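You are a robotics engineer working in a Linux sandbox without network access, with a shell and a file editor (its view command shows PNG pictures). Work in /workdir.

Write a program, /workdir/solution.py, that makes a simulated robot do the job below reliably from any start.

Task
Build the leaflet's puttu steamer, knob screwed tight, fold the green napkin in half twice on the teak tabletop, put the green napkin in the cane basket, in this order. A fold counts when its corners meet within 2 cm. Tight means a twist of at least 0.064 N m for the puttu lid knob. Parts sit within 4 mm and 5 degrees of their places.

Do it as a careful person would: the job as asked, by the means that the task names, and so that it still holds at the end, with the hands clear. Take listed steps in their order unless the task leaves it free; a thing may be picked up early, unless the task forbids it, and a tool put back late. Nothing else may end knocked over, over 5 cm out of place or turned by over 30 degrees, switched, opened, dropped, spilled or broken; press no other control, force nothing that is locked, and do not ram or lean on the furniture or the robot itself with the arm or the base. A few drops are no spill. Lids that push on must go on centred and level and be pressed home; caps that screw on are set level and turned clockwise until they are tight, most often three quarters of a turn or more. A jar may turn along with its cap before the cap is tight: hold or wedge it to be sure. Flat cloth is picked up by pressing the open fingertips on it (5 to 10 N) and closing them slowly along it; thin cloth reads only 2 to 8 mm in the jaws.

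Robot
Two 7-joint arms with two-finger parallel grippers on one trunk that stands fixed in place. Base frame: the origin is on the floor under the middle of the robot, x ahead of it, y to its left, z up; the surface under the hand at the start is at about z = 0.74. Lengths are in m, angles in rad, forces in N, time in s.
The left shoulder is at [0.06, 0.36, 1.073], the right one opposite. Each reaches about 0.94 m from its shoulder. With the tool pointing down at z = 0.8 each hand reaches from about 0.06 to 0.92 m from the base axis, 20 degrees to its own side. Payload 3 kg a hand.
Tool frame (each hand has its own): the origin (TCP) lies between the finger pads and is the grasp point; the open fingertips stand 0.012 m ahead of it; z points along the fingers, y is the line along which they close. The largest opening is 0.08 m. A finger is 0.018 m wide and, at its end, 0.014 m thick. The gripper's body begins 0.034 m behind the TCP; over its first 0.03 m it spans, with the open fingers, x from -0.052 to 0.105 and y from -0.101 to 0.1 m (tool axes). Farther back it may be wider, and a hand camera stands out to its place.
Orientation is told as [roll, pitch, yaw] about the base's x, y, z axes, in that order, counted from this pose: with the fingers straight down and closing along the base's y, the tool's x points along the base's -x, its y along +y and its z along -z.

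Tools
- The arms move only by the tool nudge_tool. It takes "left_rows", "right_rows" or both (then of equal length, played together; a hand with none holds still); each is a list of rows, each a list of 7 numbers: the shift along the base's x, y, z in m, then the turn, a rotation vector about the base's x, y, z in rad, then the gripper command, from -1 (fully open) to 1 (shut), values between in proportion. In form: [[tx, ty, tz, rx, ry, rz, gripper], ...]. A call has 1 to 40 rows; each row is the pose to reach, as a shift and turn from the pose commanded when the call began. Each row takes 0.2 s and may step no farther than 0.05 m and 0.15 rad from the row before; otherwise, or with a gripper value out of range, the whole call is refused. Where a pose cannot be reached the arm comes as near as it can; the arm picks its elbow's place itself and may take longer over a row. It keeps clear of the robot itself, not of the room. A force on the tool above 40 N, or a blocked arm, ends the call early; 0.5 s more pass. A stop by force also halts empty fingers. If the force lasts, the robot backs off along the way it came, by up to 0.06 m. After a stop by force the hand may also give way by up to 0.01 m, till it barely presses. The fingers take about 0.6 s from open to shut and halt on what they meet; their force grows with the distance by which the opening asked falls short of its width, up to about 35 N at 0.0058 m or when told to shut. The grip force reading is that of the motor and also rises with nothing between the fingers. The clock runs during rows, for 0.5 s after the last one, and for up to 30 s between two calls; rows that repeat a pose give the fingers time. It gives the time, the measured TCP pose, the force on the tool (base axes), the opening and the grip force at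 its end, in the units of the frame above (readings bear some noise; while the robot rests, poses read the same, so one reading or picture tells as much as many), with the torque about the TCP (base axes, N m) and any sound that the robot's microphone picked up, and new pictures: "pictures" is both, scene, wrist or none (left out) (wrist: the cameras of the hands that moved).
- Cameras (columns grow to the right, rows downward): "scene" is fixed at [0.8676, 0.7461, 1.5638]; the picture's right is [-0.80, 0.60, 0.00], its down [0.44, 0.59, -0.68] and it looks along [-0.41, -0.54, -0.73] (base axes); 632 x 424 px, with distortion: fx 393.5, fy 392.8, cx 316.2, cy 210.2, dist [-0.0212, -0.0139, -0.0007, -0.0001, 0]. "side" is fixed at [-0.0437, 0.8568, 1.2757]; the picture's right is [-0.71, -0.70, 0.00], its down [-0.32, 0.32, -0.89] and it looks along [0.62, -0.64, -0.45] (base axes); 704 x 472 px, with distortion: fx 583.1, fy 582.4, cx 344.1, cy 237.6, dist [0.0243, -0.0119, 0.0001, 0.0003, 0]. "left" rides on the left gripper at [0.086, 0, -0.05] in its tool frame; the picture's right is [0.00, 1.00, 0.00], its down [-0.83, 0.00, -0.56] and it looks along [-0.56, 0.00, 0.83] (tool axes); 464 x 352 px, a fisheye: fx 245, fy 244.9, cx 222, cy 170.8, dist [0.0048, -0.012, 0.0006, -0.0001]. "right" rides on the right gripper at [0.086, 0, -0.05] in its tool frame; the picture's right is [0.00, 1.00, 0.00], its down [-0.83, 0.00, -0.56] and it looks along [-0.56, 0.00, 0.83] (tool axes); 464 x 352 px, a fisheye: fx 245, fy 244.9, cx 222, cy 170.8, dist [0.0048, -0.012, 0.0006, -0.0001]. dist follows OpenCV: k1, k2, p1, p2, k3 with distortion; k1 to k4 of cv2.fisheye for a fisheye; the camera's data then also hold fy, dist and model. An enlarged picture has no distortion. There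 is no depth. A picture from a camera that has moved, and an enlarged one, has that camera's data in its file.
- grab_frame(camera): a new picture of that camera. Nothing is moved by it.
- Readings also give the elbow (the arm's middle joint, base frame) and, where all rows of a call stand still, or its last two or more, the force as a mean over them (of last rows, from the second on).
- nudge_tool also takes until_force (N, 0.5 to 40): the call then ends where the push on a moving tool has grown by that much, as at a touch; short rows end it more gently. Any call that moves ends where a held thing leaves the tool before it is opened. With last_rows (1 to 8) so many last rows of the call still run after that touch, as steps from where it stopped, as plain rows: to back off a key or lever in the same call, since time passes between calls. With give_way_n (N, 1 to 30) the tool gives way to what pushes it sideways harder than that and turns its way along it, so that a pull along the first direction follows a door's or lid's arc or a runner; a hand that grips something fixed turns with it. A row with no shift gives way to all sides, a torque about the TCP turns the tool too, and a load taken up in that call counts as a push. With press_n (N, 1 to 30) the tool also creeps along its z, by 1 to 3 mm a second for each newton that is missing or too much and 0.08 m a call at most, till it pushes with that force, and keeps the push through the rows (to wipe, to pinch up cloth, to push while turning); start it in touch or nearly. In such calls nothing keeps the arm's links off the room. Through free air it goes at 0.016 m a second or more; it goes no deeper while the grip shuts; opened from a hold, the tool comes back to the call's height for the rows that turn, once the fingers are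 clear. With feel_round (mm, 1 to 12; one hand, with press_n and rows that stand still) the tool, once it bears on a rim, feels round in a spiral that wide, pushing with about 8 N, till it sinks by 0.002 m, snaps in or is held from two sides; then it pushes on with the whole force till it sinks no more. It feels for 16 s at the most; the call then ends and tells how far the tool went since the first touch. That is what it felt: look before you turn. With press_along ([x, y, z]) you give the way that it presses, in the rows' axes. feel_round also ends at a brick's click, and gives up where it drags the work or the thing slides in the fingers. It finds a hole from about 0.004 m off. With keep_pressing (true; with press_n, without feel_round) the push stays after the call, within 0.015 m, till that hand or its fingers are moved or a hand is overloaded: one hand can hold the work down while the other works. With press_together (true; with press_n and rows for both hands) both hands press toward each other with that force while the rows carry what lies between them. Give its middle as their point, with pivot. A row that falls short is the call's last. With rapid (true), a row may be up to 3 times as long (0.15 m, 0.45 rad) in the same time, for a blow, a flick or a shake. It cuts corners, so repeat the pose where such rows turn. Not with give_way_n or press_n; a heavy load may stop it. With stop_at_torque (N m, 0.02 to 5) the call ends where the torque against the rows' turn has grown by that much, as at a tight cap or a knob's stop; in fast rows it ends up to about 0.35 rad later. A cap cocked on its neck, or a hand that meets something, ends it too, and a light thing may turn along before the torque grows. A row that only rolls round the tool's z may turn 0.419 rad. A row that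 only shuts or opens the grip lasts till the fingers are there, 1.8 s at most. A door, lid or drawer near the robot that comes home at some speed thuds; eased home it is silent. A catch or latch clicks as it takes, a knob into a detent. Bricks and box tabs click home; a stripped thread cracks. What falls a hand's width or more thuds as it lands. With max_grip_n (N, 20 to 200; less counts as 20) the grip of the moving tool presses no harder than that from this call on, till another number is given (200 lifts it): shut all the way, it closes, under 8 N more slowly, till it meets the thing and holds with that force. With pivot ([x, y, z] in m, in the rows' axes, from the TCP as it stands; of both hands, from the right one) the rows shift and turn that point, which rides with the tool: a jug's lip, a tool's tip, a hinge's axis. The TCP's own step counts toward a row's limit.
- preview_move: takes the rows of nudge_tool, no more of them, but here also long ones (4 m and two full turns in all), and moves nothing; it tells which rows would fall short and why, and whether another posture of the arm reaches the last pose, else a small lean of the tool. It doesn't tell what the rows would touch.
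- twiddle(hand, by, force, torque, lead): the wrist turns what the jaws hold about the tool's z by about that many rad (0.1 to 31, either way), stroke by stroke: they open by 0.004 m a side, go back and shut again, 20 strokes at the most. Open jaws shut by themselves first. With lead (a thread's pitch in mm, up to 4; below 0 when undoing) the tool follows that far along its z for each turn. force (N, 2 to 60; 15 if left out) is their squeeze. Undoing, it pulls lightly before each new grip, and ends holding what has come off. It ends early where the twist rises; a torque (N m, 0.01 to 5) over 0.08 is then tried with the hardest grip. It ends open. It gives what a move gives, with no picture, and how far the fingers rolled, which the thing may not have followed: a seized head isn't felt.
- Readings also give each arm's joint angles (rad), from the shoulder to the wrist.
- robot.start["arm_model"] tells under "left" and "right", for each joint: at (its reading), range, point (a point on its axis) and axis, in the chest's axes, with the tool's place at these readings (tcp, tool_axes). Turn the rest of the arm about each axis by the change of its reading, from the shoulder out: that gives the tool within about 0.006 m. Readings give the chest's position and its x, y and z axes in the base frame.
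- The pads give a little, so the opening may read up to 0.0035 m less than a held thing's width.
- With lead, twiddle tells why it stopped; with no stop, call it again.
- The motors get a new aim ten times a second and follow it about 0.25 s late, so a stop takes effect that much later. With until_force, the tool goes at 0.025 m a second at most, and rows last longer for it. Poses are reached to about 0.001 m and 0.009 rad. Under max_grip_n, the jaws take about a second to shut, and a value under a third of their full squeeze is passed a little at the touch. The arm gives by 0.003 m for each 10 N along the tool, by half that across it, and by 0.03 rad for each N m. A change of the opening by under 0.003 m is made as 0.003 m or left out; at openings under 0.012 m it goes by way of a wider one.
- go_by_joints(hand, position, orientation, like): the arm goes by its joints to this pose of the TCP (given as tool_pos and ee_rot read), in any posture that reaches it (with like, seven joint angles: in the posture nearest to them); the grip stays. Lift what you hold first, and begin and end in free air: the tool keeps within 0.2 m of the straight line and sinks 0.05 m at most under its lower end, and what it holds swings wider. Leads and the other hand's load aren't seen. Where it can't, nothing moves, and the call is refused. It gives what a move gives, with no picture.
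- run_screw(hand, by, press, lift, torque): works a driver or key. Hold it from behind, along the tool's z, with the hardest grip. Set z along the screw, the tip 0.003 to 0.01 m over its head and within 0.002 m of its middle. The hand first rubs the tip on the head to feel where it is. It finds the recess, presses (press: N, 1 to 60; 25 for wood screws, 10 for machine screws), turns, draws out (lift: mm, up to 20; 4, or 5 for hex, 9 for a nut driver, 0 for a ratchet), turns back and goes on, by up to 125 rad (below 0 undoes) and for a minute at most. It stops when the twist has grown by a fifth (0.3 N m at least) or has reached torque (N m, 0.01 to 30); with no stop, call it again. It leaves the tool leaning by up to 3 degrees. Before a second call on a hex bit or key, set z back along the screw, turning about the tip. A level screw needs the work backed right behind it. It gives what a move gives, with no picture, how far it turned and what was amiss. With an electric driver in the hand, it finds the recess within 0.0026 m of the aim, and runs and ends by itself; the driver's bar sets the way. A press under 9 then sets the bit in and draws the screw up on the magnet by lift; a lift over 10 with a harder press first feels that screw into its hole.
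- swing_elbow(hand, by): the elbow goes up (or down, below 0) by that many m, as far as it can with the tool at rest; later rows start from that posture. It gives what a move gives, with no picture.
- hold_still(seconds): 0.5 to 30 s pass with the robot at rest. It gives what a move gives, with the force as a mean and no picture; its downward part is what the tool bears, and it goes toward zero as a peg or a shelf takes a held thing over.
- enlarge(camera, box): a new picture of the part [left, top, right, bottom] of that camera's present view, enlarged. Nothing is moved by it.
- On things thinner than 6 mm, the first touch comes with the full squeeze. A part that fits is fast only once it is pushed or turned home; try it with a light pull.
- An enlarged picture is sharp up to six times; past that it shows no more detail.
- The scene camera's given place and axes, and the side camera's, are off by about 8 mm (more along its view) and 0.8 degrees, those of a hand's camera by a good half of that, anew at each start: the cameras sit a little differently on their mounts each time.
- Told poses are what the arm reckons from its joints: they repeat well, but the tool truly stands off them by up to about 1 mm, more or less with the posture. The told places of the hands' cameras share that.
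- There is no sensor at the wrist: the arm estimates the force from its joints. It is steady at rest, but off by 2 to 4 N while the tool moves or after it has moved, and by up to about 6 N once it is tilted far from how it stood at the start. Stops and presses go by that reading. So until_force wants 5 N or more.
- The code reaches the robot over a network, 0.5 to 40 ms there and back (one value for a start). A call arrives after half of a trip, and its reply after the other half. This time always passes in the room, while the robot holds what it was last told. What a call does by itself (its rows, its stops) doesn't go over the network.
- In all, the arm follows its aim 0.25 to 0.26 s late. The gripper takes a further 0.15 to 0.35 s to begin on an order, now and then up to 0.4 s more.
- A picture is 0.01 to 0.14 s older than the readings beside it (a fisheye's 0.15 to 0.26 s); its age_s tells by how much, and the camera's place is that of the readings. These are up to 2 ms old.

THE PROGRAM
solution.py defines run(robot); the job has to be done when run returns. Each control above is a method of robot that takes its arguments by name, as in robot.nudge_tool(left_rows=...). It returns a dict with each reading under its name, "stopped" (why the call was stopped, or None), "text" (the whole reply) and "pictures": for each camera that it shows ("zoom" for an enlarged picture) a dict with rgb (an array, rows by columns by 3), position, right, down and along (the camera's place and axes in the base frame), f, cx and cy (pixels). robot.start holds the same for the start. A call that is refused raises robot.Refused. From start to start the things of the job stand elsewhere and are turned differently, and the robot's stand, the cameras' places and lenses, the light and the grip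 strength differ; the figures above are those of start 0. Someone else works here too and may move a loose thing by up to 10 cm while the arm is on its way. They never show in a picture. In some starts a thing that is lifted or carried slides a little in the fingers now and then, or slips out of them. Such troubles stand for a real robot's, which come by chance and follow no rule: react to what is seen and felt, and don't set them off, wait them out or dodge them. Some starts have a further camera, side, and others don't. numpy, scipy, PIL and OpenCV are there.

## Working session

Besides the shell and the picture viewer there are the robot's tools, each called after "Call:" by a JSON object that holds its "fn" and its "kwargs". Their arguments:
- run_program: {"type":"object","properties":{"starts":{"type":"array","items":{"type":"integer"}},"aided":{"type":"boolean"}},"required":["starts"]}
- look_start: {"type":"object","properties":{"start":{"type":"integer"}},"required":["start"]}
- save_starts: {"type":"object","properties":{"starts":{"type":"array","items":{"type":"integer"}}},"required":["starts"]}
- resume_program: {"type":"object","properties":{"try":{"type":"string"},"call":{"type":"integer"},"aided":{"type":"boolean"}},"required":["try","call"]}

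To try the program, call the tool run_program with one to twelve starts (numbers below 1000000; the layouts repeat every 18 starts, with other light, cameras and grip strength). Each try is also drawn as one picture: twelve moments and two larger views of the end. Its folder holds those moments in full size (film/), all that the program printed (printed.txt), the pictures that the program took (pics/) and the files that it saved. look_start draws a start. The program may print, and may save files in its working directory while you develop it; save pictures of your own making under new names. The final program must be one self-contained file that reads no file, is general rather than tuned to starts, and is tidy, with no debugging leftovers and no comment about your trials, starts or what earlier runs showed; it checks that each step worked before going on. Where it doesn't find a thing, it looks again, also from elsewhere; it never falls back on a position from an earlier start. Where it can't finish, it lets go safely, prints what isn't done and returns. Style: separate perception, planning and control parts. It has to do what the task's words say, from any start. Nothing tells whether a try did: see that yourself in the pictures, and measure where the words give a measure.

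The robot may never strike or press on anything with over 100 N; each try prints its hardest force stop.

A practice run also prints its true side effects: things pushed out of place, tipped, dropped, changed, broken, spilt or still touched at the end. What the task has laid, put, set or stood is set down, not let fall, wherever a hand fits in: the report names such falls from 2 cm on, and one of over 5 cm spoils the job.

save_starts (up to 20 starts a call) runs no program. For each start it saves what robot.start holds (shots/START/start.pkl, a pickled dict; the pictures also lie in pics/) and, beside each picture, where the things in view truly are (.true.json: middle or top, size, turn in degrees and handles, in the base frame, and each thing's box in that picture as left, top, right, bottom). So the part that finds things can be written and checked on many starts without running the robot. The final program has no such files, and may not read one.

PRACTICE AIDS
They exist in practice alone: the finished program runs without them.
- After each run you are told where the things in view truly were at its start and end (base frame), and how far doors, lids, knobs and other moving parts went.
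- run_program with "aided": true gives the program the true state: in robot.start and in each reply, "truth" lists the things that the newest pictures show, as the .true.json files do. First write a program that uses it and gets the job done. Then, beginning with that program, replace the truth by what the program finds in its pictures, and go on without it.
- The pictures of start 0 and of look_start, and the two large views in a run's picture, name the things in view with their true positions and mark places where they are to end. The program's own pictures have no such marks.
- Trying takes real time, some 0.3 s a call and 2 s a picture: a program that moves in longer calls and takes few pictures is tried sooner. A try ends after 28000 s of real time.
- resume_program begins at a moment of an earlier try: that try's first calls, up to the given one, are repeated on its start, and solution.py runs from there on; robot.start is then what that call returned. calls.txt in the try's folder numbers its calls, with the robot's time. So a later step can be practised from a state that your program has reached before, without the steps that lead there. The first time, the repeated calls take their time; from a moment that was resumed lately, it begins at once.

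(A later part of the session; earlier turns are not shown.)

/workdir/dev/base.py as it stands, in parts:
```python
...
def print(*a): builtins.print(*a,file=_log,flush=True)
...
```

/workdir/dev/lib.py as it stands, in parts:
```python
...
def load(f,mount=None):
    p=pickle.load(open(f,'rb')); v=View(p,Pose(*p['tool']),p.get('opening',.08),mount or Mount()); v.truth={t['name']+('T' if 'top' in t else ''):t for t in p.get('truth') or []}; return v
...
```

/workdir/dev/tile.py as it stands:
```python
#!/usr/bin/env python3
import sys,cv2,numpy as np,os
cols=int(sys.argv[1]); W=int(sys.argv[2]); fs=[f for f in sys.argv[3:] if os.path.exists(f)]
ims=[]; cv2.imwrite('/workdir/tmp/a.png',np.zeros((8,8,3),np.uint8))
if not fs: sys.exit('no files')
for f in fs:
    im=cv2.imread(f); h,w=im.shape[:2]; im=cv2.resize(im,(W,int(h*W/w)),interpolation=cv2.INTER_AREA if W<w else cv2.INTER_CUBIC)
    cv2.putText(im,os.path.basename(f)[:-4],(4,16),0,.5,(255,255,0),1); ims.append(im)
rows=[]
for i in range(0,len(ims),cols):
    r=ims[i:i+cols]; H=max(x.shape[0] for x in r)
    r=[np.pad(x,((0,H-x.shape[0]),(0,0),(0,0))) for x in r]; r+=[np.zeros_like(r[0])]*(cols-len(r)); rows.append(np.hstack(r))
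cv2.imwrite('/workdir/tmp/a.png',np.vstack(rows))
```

View /workdir/tmp/a.png

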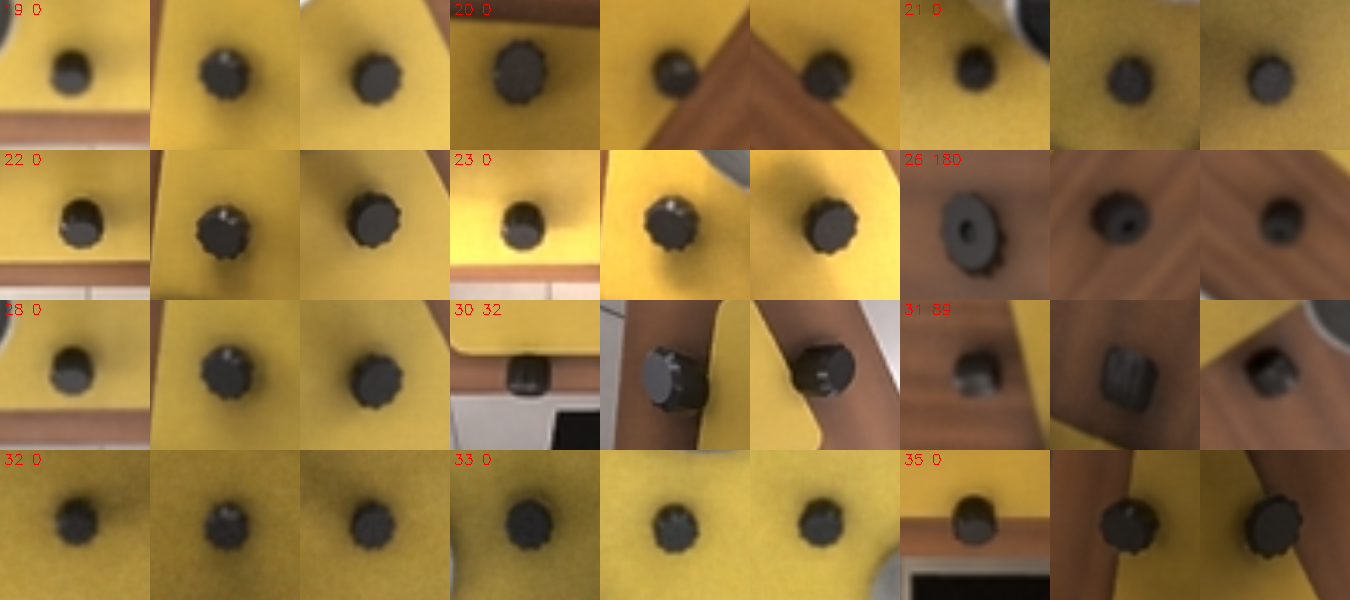

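View /workdir/tmp/r30.png

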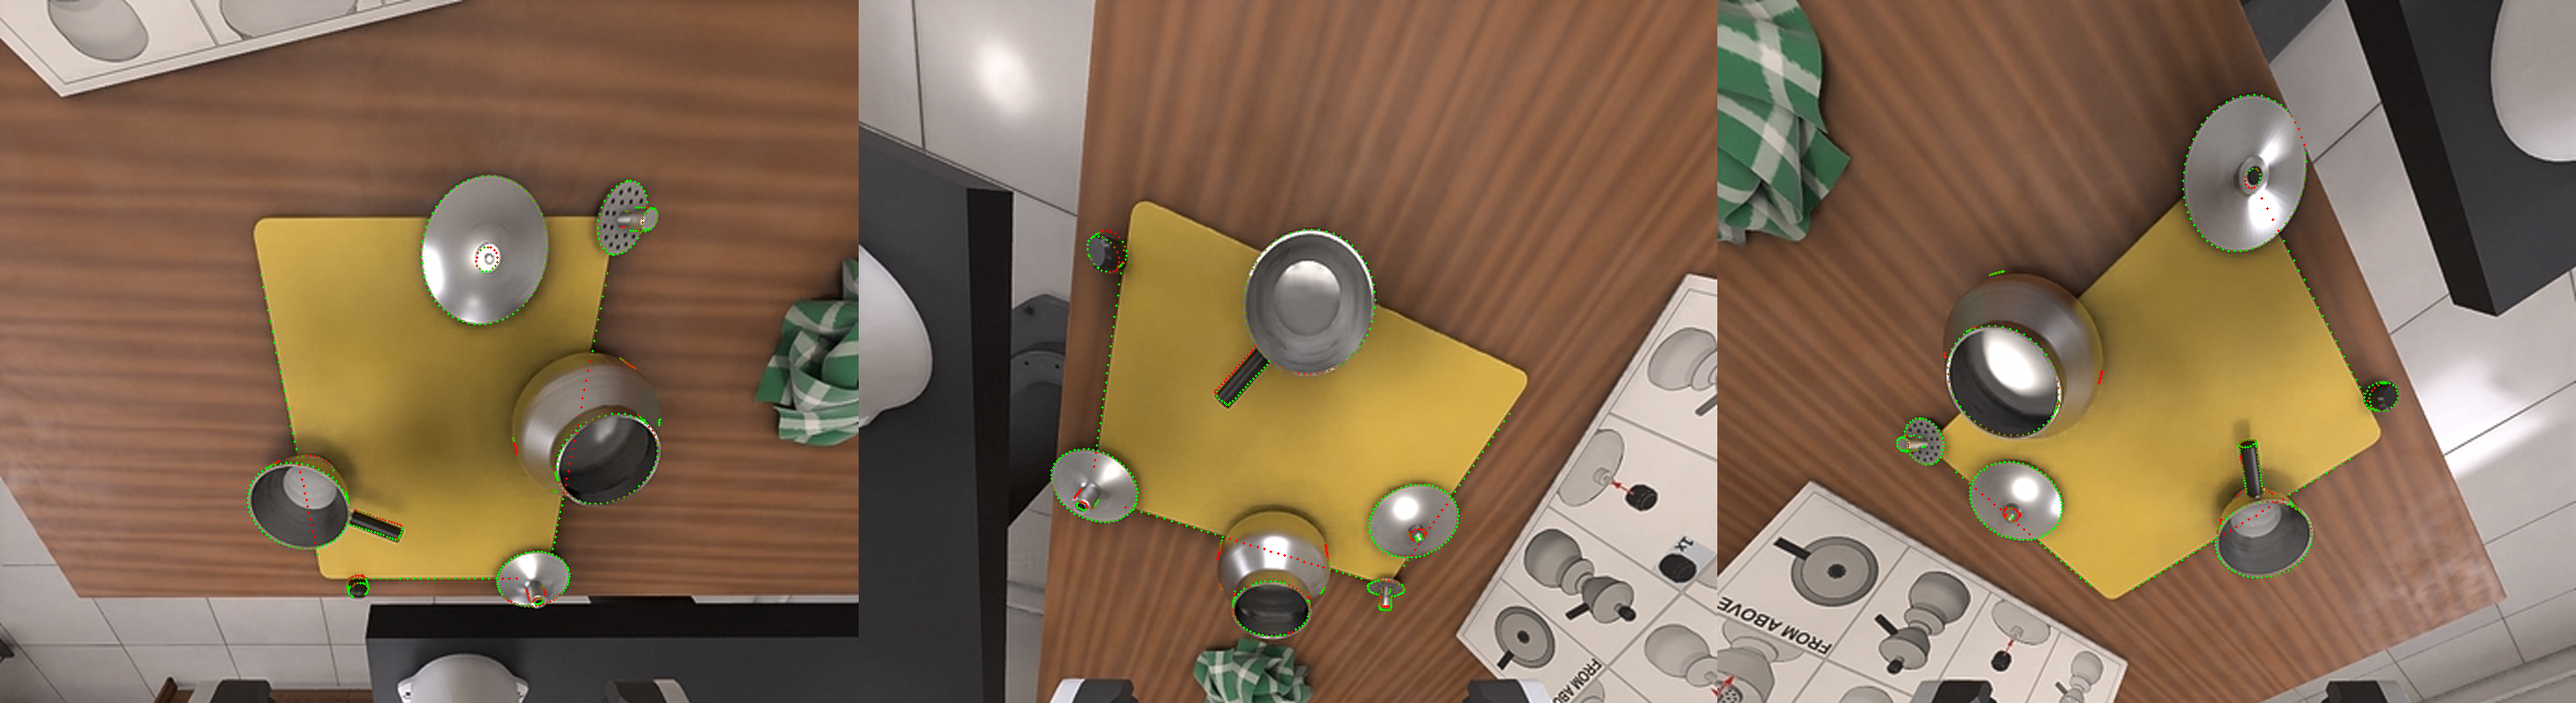

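```bash
cd /workdir; ls runs/015_start0 runs/013_start0 | head -80; cut -c1-230 runs/015_start0/log.txt | tail -60; grep -h "down\|touch\|press\|heard" runs/013_start*/log.txt | cut -c1-200 | head -70
```

```text
runs/013_start0:
c_on.pkl
c_on.png
c_on2.pkl
c_on2.png
c_over.pkl
c_over.png
c_touch.pkl
c_touch.png
calls.txt
cup_held.pkl
cup_held.png
cup_heldz.pkl
cup_heldz.png
cup_pre.pkl
cup_pre.png
end.pkl
end.png
film
film.png
k_over.pkl
k_over.png
k_overh.pkl
k_overh.png
k_t0.pkl
k_t0.png
k_t1.pkl
k_t1.png
k_t2.pkl
k_t2.png
k_t3.pkl
k_t3.png
k_touch.pkl
k_touch.png
knob_held.pkl
knob_held.png
knob_heldz.pkl
knob_heldz.png
knob_pre.pkl
knob_pre.png
l_on.pkl
l_on.png
lid_held.pkl
lid_held.png
lid_heldz.pkl
lid_heldz.png
lid_pre.pkl
lid_pre.png
log.txt
n_on.pkl
n_on.png
n_over.pkl
n_over.png
nozzle_held.pkl
nozzle_held.png
nozzle_heldz.pkl
nozzle_heldz.png
nozzle_pre.pkl
nozzle_pre.png
pics
printed.txt
r0.pkl
r0.png
s_on.pkl
s_on.png
sieve_held.pkl
sieve_held.png
sieve_heldz.pkl
sieve_heldz.png
sieve_pre.pkl
sieve_pre.png
solution.py

runs/015_start0:
calls.txt
film
film.png
log.txt
pics
printed.txt
knob -3 lid -73 rel 290 cup 30 noz -152 dz 0.023 -3.64774 2.07694 0.843
press 6 Tz 0.06 Fz 7.0 z 0.9732 q7 -0.05 knob -54 lid -73 rel 341 cup 30 noz -152 dz 0.023
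press 6 Tz 0.08 Fz 4.6 z 0.973 q7 -0.95 knob -105 lid -73 rel 32 cup 30 noz -152 dz 0.023
press 6 Tz 0.22 Fz 4.9 z 0.9729 q7 -1.85 knob -157 lid -73 rel 84 cup 30 noz -152 dz 0.022
press 6 Tz 0.33 Fz 6.1 z 0.9729 q7 -2.75 knob 151 lid -73 rel 136 cup 30 noz -152 dz 0.022
regrip left #13 t 132.6 real 39 p [0.5437 0.3075 0.9735] rot [-0.005, -0.004, 1.668] F [-0.2  0.5 -0.2] T [-0.04, 0.32, 0.01] w 0.0227 gf 34.3 q [ 0.021 -0.047  0.089  2.402  0.     0.782  1.777]
press 6 Tz 0.1 Fz 4.7 z 0.9733 q7 0.87 knob 99 lid -74 rel 187 cup 30 noz -152 dz 0.022
press 6 Tz 0.07 Fz 6.7 z 0.9731 q7 -0.04 knob 48 lid -74 rel 238 cup 30 noz -152 dz 0.022
press 6 Tz 0.01 Fz 5.0 z 0.973 q7 -0.94 knob -4 lid -74 rel 290 cup 30 noz -153 dz 0.022
press 6 Tz 0.07 Fz 5.8 z 0.9728 q7 -1.83 knob -55 lid -74 rel 341 cup 29 noz -153 dz 0.022
press 6 Tz 0.07 Fz 6.5 z 0.9726 q7 -2.72 knob -107 lid -74 rel 33 cup 29 noz -153 dz 0.022
regrip left #27 t 151.7 real 82 p [0.5451 0.3073 0.9727] rot [0.002, 0.007, 1.667] F [-1.4 -1.  -1.2] T [0.14, -0.07, 0.1] w 0.0226 gf 34.7 q [ 0.023 -0.04   0.084  2.395  0.016  0.787  1.761]
press 6 Tz 0.11 Fz 6.6 z 0.9723 q7 0.86 knob -159 lid -74 rel 85 cup 29 noz -153 dz 0.022
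press 6 Tz 0.02 Fz 4.2 z 0.9719 q7 -0.04 knob 150 lid -74 rel 136 cup 29 noz -153 dz 0.021
press 6 Tz 0.14 Fz 5.5 z 0.9719 q7 -0.93 knob 99 lid -74 rel 187 cup 29 noz -153 dz 0.021
press 6 Tz 0.11 Fz 3.4 z 0.9717 q7 -1.82 knob 47 lid -74 rel 239 cup 29 noz -153 dz 0.021
press 6 Tz 0.12 Fz 7.4 z 0.9714 q7 -2.72 knob -4 lid -74 rel 290 cup 29 noz -153 dz 0.021
press 6 Tz 0.03 Fz 4.2 z 0.9714 q7 -3.13 knob -28 lid -74 rel 314 cup 29 noz -153 dz 0.021
regrip left #43 t 171.5 real 130 p [0.5453 0.3069 0.9713] rot [-0.001, 0.009, 1.663] F [ 0.2 -0.1 -1. ] T [0.01, 0.23, 0.13] w 0.0228 gf 34.5 q [ 0.019 -0.04   0.087  2.398  0.017  0.78   1.759]
press 6 Tz 0.13 Fz 8.5 z 0.9711 q7 1.35 knob -51 lid -75 rel 336 cup 29 noz -153 dz 0.021
press 6 Tz 0.26 Fz 5.4 z 0.971 q7 0.95 knob -74 lid -75 rel 359 cup 29 noz -153 dz 0.021
press 6 Tz 0.06 Fz 5.2 z 0.971 q7 0.56 knob -96 lid -75 rel 21 cup 29 noz -153 dz 0.021
press 6 Tz 0.08 Fz 7.5 z 0.971 q7 0.16 knob -119 lid -75 rel 44 cup 29 noz -153 dz 0.021
press 6 Tz 0.08 Fz 5.6 z 0.9708 q7 -0.23 knob -142 lid -75 rel 67 cup 29 noz -153 dz 0.020
press 6 Tz 0.18 Fz 7.7 z 0.9707 q7 -0.63 knob -165 lid -75 rel 90 cup 29 noz -153 dz 0.020
press 6 Tz 0.05 Fz 4.0 z 0.9707 q7 -1.03 knob 172 lid -75 rel 113 cup 29 noz -153 dz 0.020
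press 10 Tz 0.16 Fz 11.3 z 0.9706 q7 -1.42 knob 149 lid -75 rel 136 cup 29 noz -153 dz 0.020
press 10 Tz 0.09 Fz 11.6 z 0.9705 q7 -1.83 knob 126 lid -75 rel 159 cup 29 noz -153 dz 0.020
press 10 Tz 0.02 Fz 6.1 z 0.9707 q7 -2.22 knob 103 lid -75 rel 182 cup 29 noz -153 dz 0.020
press 10 Tz 0.09 Fz 12.1 z 0.9706 q7 -2.62 knob 80 lid -75 rel 205 cup 29 noz -153 dz 0.020
press 15 Tz 0.04 Fz 13.6 z 0.9705 q7 -3.02 knob 57 lid -75 rel 228 cup 29 noz -153 dz 0.020
regrip left #71 t 195.4 real 195 p [0.5463 0.3077 0.9705] rot [-0.003, 0.009, 1.656] F [-0.7 -0.7 -0.6] T [0.1, 0.18, 0.14] w 0.0226 gf 34.6 q [ 0.028 -0.035  0.077  2.396  0.016  0.775  1.751]
press 15 Tz 0.17 Fz 16.7 z 0.9704 q7 1.36 knob 34 lid -75 rel 251 cup 29 noz -153 dz 0.020
press 15 Tz -0.02 Fz 13.0 z 0.9703 q7 0.96 knob 12 lid -75 rel 273 cup 28 noz -154 dz 0.020
press 15 Tz 0.21 Fz 14.1 z 0.9697 q7 0.56 knob -11 lid -81 rel 290 cup 22 noz -160 dz 0.020
press 20 Tz 0.26 Fz 20.0 z 0.9696 q7 0.17 knob -34 lid -104 rel 290 cup 0 noz 178 dz 0.020
press 20 Tz 0.41 Fz 19.2 z 0.9694 q7 -0.23 knob -56 lid -126 rel 290 cup -22 noz 155 dz 0.020
press 20 Tz 0.48 Fz 20.0 z 0.9693 q7 -0.63 knob -78 lid -148 rel 290 cup -44 noz 134 dz 0.020
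press 20 Tz 0.31 Fz 20.0 z 0.969 q7 -1.02 knob -99 lid -169 rel 290 cup -63 noz 115 dz 0.020
press 28 Tz 0.41 Fz 22.6 z 0.9669 q7 -1.42 knob -108 lid -179 rel 289 cup -73 noz 105 dz 0.020
press 28 Tz 0.43 Fz 27.8 z 0.9669 q7 -1.80 knob -126 lid 164 rel 290 cup -82 noz 96 dz 0.020
press 28 Tz 0.35 Fz 28.0 z 0.967 q7 -2.21 knob -149 lid 141 rel 290 cup -104 noz 74 dz 0.020
press 28 Tz 0.39 Fz 27.4 z 0.9668 q7 -2.61 knob -171 lid 118 rel 289 cup -126 noz 52 dz 0.020
end real 244
nozzle down left #16 t 19.8 real 38 p [0.5415 0.3079 0.8844] rot [0.002, 0.003, 0.216] F [ 0.7 -0.2 -0.3] T [-0.01, 0.14, 0.06] w 0.0169 gf 35.0 q [ 0.072  0.136  0.035  2.45  -0.009  0.559  0.33 ]
cup touch left #32 t 40.4 real 73 p [0.596  0.3389 0.9182] rot [-0.005, 0.0, -2.62] F [-0.5 -1.2 -0.6] T [0.17, -0.05, 0.24] w 0.0136 gf 35.1 q [ 0.037  0.188  0.003  2.26  -0.009  0.696 -2.573]
  touch cup foot [0.5418 0.3078 0.869 ] yaw 30.0 tilt 1 {}
  touch nozzle foot [0.542 0.308 0.841] yaw -152.0 tilt 1 {}
floor touch left #40 t 48.6 real 87 p [0.5418 0.3076 0.9038] rot [-0.005, 0.001, -2.62] F [1.  0.1 2.3] T [0.07, 0.31, 0.16] w 0.0 gf 27.8 q [ 0.065  0.093  0.044  2.447 -0.016  0.606 -2.498]
press 10 left #41 t 50.2 real 91 p [0.542  0.3076 0.9037] rot [-0.002, 0.003, -2.62] F [ 0.6 -0.8  8.1] T [0.02, 0.35, 0.16] w 0.0 gf 27.2 q [ 0.063  0.093  0.045  2.447 -0.014  0.6   -2.501]
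press 16 left #42 t 51.7 real 94 p [0.5423 0.3077 0.9035] rot [-0.002, 0.003, -2.62] F [-1.7 -0.5 16.9] T [-0.01, 0.43, 0.15] w 0.0 gf 27.2 q [ 0.063  0.094  0.045  2.447 -0.012  0.6   -2.503]
  #43 t=53.2 nudge_tool heard: snap
press 22 left #43 t 53.2 real 99 p [0.5421 0.3077 0.9025] rot [-0.005, 0.002, -2.62] F [-5.5  0.  22.3] T [-0.06, 0.42, 0.11] w 0.0 gf 27.5 q [ 0.063  0.098  0.045  2.443 -0.016  0.604 -2.499]
press 30 left #44 t 54.7 real 102 p [0.5424 0.3077 0.9024] rot [-0.003, 0.002, -2.62] F [-6.9  0.4 30.2] T [-0.03, 0.53, 0.11] w 0.0 gf 27.0 q [ 0.061  0.098  0.045  2.443 -0.014  0.6   -2.501]
sieve down left #60 t 75.5 real 140 p [0.543  0.308  0.9177] rot [0.002, -0.011, 1.257] F [ 0.7 -1.1  0.8] T [0.11, 0.34, 0.09] w 0.0123 gf 33.9 q [ 0.047  0.063  0.061  2.438 -0.024  0.641  1.384]
lid down left #75 t 96.7 real 176 p [0.5426 0.3079 0.96  ] rot [0.003, -0.004, 0.227] F [-0.1 -0.8 -0.5] T [0.0, 0.16, 0.1] w 0.0149 gf 34.2 q [ 0.038 -0.026  0.07   2.416 -0.003  0.749  0.339]
knob down left #92 t 115.3 real 212 p [0.5433 0.3081 0.9737] rot [-0.002, -0.002, 0.74] F [-0.9  0.2 -0.5] T [-0.05, -0.11, 0.17] w 0.0224 gf 34.0 q [ 0.052 -0.049  0.054  2.402  0.003  0.785  0.843]
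  touch knob foot [0.543  0.308  0.9565] yaw -3.0 tilt 0 {}
  touch lid foot [0.543 0.308 0.923] yaw -73.0 tilt 0 {}
nozzle down left #16 t 22.6 real 44 p [0.5748 0.4298 0.88  ] rot [0.002, -0.002, -2.649] F [1.1 1.1 0.4] T [-0.05, 0.01, -0.11] w 0.017 gf 42.3 q [-0.127  0.227 -0.007  2.332  0.005  0.583 -2.789]
cup touch left #33 t 40.9 real 79 p [0.5836 0.4672 0.9514] rot [-0.016, 0.005, -0.25] F [ 0.4  0.7 -0.7] T [-0.11, 0.07, 0.07] w 0.0044 gf 43.0 q [-0.131  0.126 -0.075  2.241  0.028  0.787 -0.475]
  touch cup foot [0.5748 0.4328 0.891 ] yaw 30.0 tilt 10 {}
  touch nozzle foot [0.574 0.429 0.841] yaw -166.0 tilt 0 {}
press 10 left #35 t 42.4 real 83 p [0.5841 0.4678 0.9504] rot [-0.023, 0.004, -0.25] F [0.4 2.  8.4] T [-0.12, 0.2, -0.13] w 0.0044 gf 43.0 q [-0.134  0.131 -0.073  2.238  0.04   0.787 -0.485]
  press cup foot [0.5758 0.4328 0.89  ] yaw 30.0 tilt 9 {}
press 16 left #37 t 44.0 real 88 p [0.5845 0.4684 0.9493] rot [-0.028, 0.0, -0.248] F [ 1.   3.6 13.4] T [-0.3, 0.12, -0.14] w 0.0044 gf 42.7 q [-0.136  0.134 -0.073  2.238  0.049  0.784 -0.492]
  press cup foot [0.5758 0.4328 0.889 ] yaw 30.0 tilt 8 {}
press 22 left #39 t 45.5 real 93 p [0.5856 0.4689 0.9468] rot [-0.032, -0.003, -0.25] F [ 0.7  4.6 20.2] T [-0.38, 0.06, -0.16] w 0.0048 gf 43.5 q [-0.14   0.141 -0.072  2.236  0.056  0.778 -0.499]
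  press cup foot [0.5758 0.4328 0.887 ] yaw 30.0 tilt 5 {}
press 30 left #41 t 47.0 real 98 p [0.5866 0.4701 0.9432] rot [-0.032, -0.009, -0.25] F [ 0.7  7.8 25.7] T [-0.62, 0.06, -0.11] w 0.0062 gf 43.0 q [-0.143  0.15  -0.072  2.236  0.063  0.764 -0.506]
  press cup foot [0.5768 0.4318 0.886 ] yaw 30.0 tilt 1 {}
sieve down left #59 t 66.7 real 135 p [0.5869 0.431  0.9244] rot [0.005, -0.007, -0.05] F [-1.2 -0.3  1. ] T [0.08, -0.19, 0.06] w 0.012 gf 42.1 q [-0.152  0.161  0.019  2.283 -0.01   0.689 -0.176]
lid down left #74 t 84.4 real 161 p [0.5876 0.4295 0.9382] rot [-0.004, -0.003, 0.0] F [ 1.9 -0.5  0.3] T [0.1, 0.06, -0.03] w 0.0 gf 33.7 q [-0.145  0.138  0.014  2.269  0.002  0.731 -0.134]
knob down left #93 t 104.4 real 196 p [0.6174 0.5763 0.8041] rot [0.002, 0.004, -1.082] F [ 1.3 -0.5 -0.1] T [-0.01, 0.08, 0.0] w 0.0226 gf 42.9 q [-0.347  0.565 -0.023  2.028  0.014  0.546 -1.459]
  touch knob foot [0.618  0.575  0.7875] yaw 30.0 tilt 0 {}
  touch lid foot [0.618 0.575 0.754] yaw -44.0 tilt 0 {}
nozzle down left #16 t 20.9 real 38 p [0.5293 0.2809 0.8843] rot [0.004, 0.0, -2.688] F [0.2 0.  2. ] T [0.15, 0.1, 0.04] w 0.0168 gf 42.9 q [ 0.194  0.117 -0.026  2.482  0.01   0.541 -2.529]
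cup touch left #29 t 63.2 real 111 p [0.5292 0.28   0.919 ] rot [0.002, -0.004, 3.072] F [1.3 0.8 1.4] T [-0.04, 0.05, 0.09] w 0.0396 gf 0.1 q [ 0.166  0.037  0.002  2.468  0.003  0.642 -3.047]
  touch cup foot [0.5298 0.2799 0.868 ] yaw -166.0 tilt 0 {}
  touch nozzle foot [0.53  0.28  0.841] yaw -137.0 tilt 0 {}
press 10 left #31 t 64.8 real 116 p [0.5297 0.28   0.919 ] rot [0.002, -0.003, 3.081] F [-1.2  1.4  9.4] T [-0.08, 0.09, 0.05] w 0.0396 gf 0.0 q [ 0.166  0.038  0.002  2.466  0.005  0.642 -3.039]
  press cup foot [0.5298 0.2799 0.868 ] yaw -166.0 tilt 0 {}
press 16 left #33 t 66.4 real 120 p [0.53   0.2798 0.9189] rot [0.002, -0.003, 3.081] F [-1.6  2.7 13.8] T [-0.06, 0.11, 0.06] w 0.0396 gf 0.1 q [ 0.166  0.04   0.002  2.464  0.003  0.641 -3.037]
  press cup foot [0.5298 0.2799 0.868 ] yaw -166.0 tilt 0 {}
press 22 left #35 t 67.9 real 124 p [0.5302 0.2796 0.9187] rot [0.0, -0.002, 3.082] F [-3.8  3.3 22. ] T [0.01, 0.19, 0.09] w 0.0396 gf 0.1 q [ 0.166  0.04   0.002  2.464  0.002  0.639 -3.033]
  press cup foot [0.5308 0.2799 0.868 ] yaw -166.0 tilt 0 {}
  #37 t=69.5 nudge_tool heard: snap
press 30 left #37 t 69.5 real 128 p [0.5303 0.2798 0.9179] rot [0.002, -0.002, 3.081] F [-7.4  4.4 31.5] T [-0.03, 0.3, 0.08] w 0.0396 gf 0.0 q [ 0.166  0.044  0.003  2.464  0.003  0.635 -3.037]
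  press cup foot [0.5298 0.2799 0.867 ] yaw -166.0 tilt 0 {}
sieve down left #54 t 95.2 real 176 p [0.5297 0.2798 0.9182] rot [-0.002, -0.002, -0.042] F [ 0.  -0.6  2.6] T [0.22, -0.04, 0.0] w 0.012 gf 41.2 q [0.147 0.037 0.021 2.47  0.002 0.632 0.124]
lid down left #69 t 113.5 real 208 p [0.5295 0.2801 0.9612] rot [0.005, -0.002, -2.693] F [ 1.4 -0.7  1.4] T [0.19, 0.17, 0.03] w 0.0147 gf 40.3 q [ 0.183 -0.052 -0.016  2.443  0.005  0.749 -2.529]
knob down left #86 t 134.4 real 243 p [0.5308 0.2791 0.9736] rot [0.002, -0.001, 1.263] F [-0.2 -0.4  0. ] T [0.07, -0.04, 0.12] w 0.0222 gf 40.6 q [ 0.093 -0.07   0.079  2.426  0.003  0.787  1.431]
  touch knob foot [0.531  0.28   0.9565] yaw 149.0 tilt 0 {}
  touch lid foot [0.531 0.28  0.923] yaw -126.0 tilt 0 {}
nozzle down left #16 t 18.9 real 30 p [0.5715 0.3672 0.8681] rot [-0.005, -0.005, -1.126] F [ 1.5  0.8 -0.1] T [-0.19, 0.29, 0.21] w 0.0 gf 29.7 q [ 0.031  0.237 -0.045  2.358  0.033  0.55  -1.166]
cup touch left #32 t 38.7 real 67 p [0.5276 0.4585 0.828 ] rot [-0.003, -0.003, -2.62] F [ 1.3  0.6 -0.5] T [-0.18, 0.15, 0.03] w 0.0135 gf 39.0 q [-0.194  0.269 -0.012  2.468  0.002  0.41  -2.827]
  touch cup foot [0.4748 0.4278 0.778 ] yaw 30.0 tilt 1 {}
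  touch nozzle foot [0.474 0.428 0.75 ] yaw 100.0 tilt 0 {}
floor touch left #40 t 47.6 real 80 p [0.4743 0.429  0.8129] rot [-0.003, -0.002, -2.629] F [ 0.4 -0.2  2.6] T [-0.11, -0.09, -0.04] w 0.0 gf 26.0 q [-0.182  0.208  0.014  2.649 -0.021  0.288 -2.777]
press 10 left #41 t 49.1 real 84 p [0.4748 0.429  0.8127] rot [-0.002, -0.002, -2.629] F [-2.3 -0.4 10.9] T [-0.08, 0.01, -0.07] w 0.0 gf 26.9 q [-0.183  0.209  0.016  2.649 -0.017  0.286 -2.779]
press 16 left #42 t 50.6 real 87 p [0.4751 0.4288 0.8124] rot [-0.002, 0.0, -2.629] F [-3.4 -0.6 16.1] T [-0.09, 0.05, -0.07] w 0.0 gf 26.9 q [-0.185  0.209  0.017  2.648 -0.019  0.286 -2.779]
  #43 t=52.2 nudge_tool heard: snap
press 22 left #43 t 52.2 real 91 p [0.4751 0.4288 0.8114] rot [-0.002, 0.0, -2.629] F [-3.7  0.1 20. ] T [-0.01, 0.08, 0.0] w 0.0 gf 26.5 q [-0.185  0.213  0.017  2.648 -0.019  0.281 -2.779]
press 30 left #44 t 53.7 real 95 p [0.4754 0.4289 0.8114] rot [-0.002, 0.0, -2.629] F [-5.3 -2.6 29.4] T [-0.05, 0.15, 0.01] w 0.0 gf 26.8 q [-0.188  0.215  0.021  2.646 -0.017  0.281 -2.78 ]
sieve down left #60 t 75.0 real 133 p [0.4746 0.4273 0.8277] rot [0.0, 0.004, 1.259] F [0.3 0.3 1.4] T [0.0, 0.28, 0.1] w 0.012 gf 38.8 q [-0.182  0.159  0.019  2.658  0.     0.328  1.096]
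lid down left #75 t 92.7 real 162 p [0.4758 0.4291 0.867 ] rot [0.0, 0.005, -0.04] F [-0.4  0.3 -0.6] T [0.1, -0.06, 0.16] w 0.0147 gf 35.2 q [-0.161  0.038 -0.003  2.658  0.     0.45  -0.204]
knob down left #94 t 112.1 real 200 p [0.4745 0.4288 0.8829] rot [0.005, 0.007, 1.513] F [1.9 0.8 0.9] T [-0.13, 0.31, 0.1] w 0.0223 gf 38.5 q [-0.192 -0.01   0.026  2.66   0.01   0.497  1.337]
  touch knob foot [0.475  0.429  0.8655] yaw -48.0 tilt 0 {}
  touch lid foot [0.475 0.429 0.832] yaw -167.0 tilt 0 {}
```

```bash
cd /workdir; python3 dev/tile.py 4 400 runs/013_start0/knob_pre.png runs/013_start0/knob_heldz.png runs/013_start0/k_over.png runs/013_start0/k_touch.png runs/013_start0/cup_held.png runs/013_start6/cup_held.png runs/013_start0/lid_pre.png runs/013_start0/end.png; ls shots | tr '\n' ' '; ls shots/8 shots/8/pics; python3 - <<'EOF'
import json,glob
for s in (8,17,13,12):
    d={}
    for f in glob.glob(f'/workdir/shots/{s}/pics/*.true.json'):
        j=json.load(open(f)); 
        for t in (j if isinstance(j,list) else j.get('things',[])): d[t['name']]=t
    for n in ('puttu cup','puttu lid knob'): print(s,{k:v for k,v in d.get(n,{}).items() if k!='box'})
EOF
```

```text
0 1 10 11 12 13 14 15 16 17 2 3 4 5 6 7 8 9 shots/8:
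pics
start.pkl

shots/8/pics:
000_left.json
000_left.png
000_left.true.json
000_right.json
000_right.png
000_right.true.json
000_scene.json
000_scene.png
000_scene.true.json
000_side.json
000_side.png
000_side.true.json
8 {'name': 'puttu cup', 'centre': [0.448, 0.68, 0.764], 'size': [0.135, 0.086, 0.062], 'yaw': 42.0, 'tilt': 65, 'foot_top_z': [0.69, 0.838]}
8 {'name': 'puttu lid knob', 'centre': [0.757, 0.571, 0.749], 'size': [0.024, 0.024, 0.019], 'yaw': 129.0, 'tilt': 180, 'foot_top_z': [0.74, 0.759]}
17 {'name': 'puttu cup', 'centre': [0.392, 0.681, 0.764], 'size': [0.135, 0.086, 0.062], 'yaw': 27.0, 'tilt': 65, 'foot_top_z': [0.69, 0.838]}
17 {'name': 'puttu lid knob', 'centre': [0.281, 0.462, 0.759], 'size': [0.024, 0.024, 0.019], 'yaw': -101.0, 'tilt': 0, 'foot_top_z': [0.75, 0.769]}
13 {'name': 'puttu cup', 'centre': [0.325, 0.561, 0.781], 'size': [0.135, 0.086, 0.062], 'yaw': 98.0, 'tilt': 0, 'foot_top_z': [0.75, 0.812]}
13 {'name': 'puttu lid knob', 'centre': [0.396, 0.593, 0.752], 'size': [0.024, 0.024, 0.019], 'yaw': 5.0, 'tilt': 89, 'foot_top_z': [0.734, 0.769]}
12 {'name': 'puttu cup', 'centre': [0.4, 0.495, 0.781], 'size': [0.135, 0.086, 0.062], 'yaw': -113.0, 'tilt': 0, 'foot_top_z': [0.75, 0.812]}
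12 {'name': 'puttu lid knob', 'centre': [0.264, 0.491, 0.754], 'size': [0.024, 0.024, 0.019], 'yaw': 38.0, 'tilt': 32, 'foot_top_z': [0.737, 0.771]}
```

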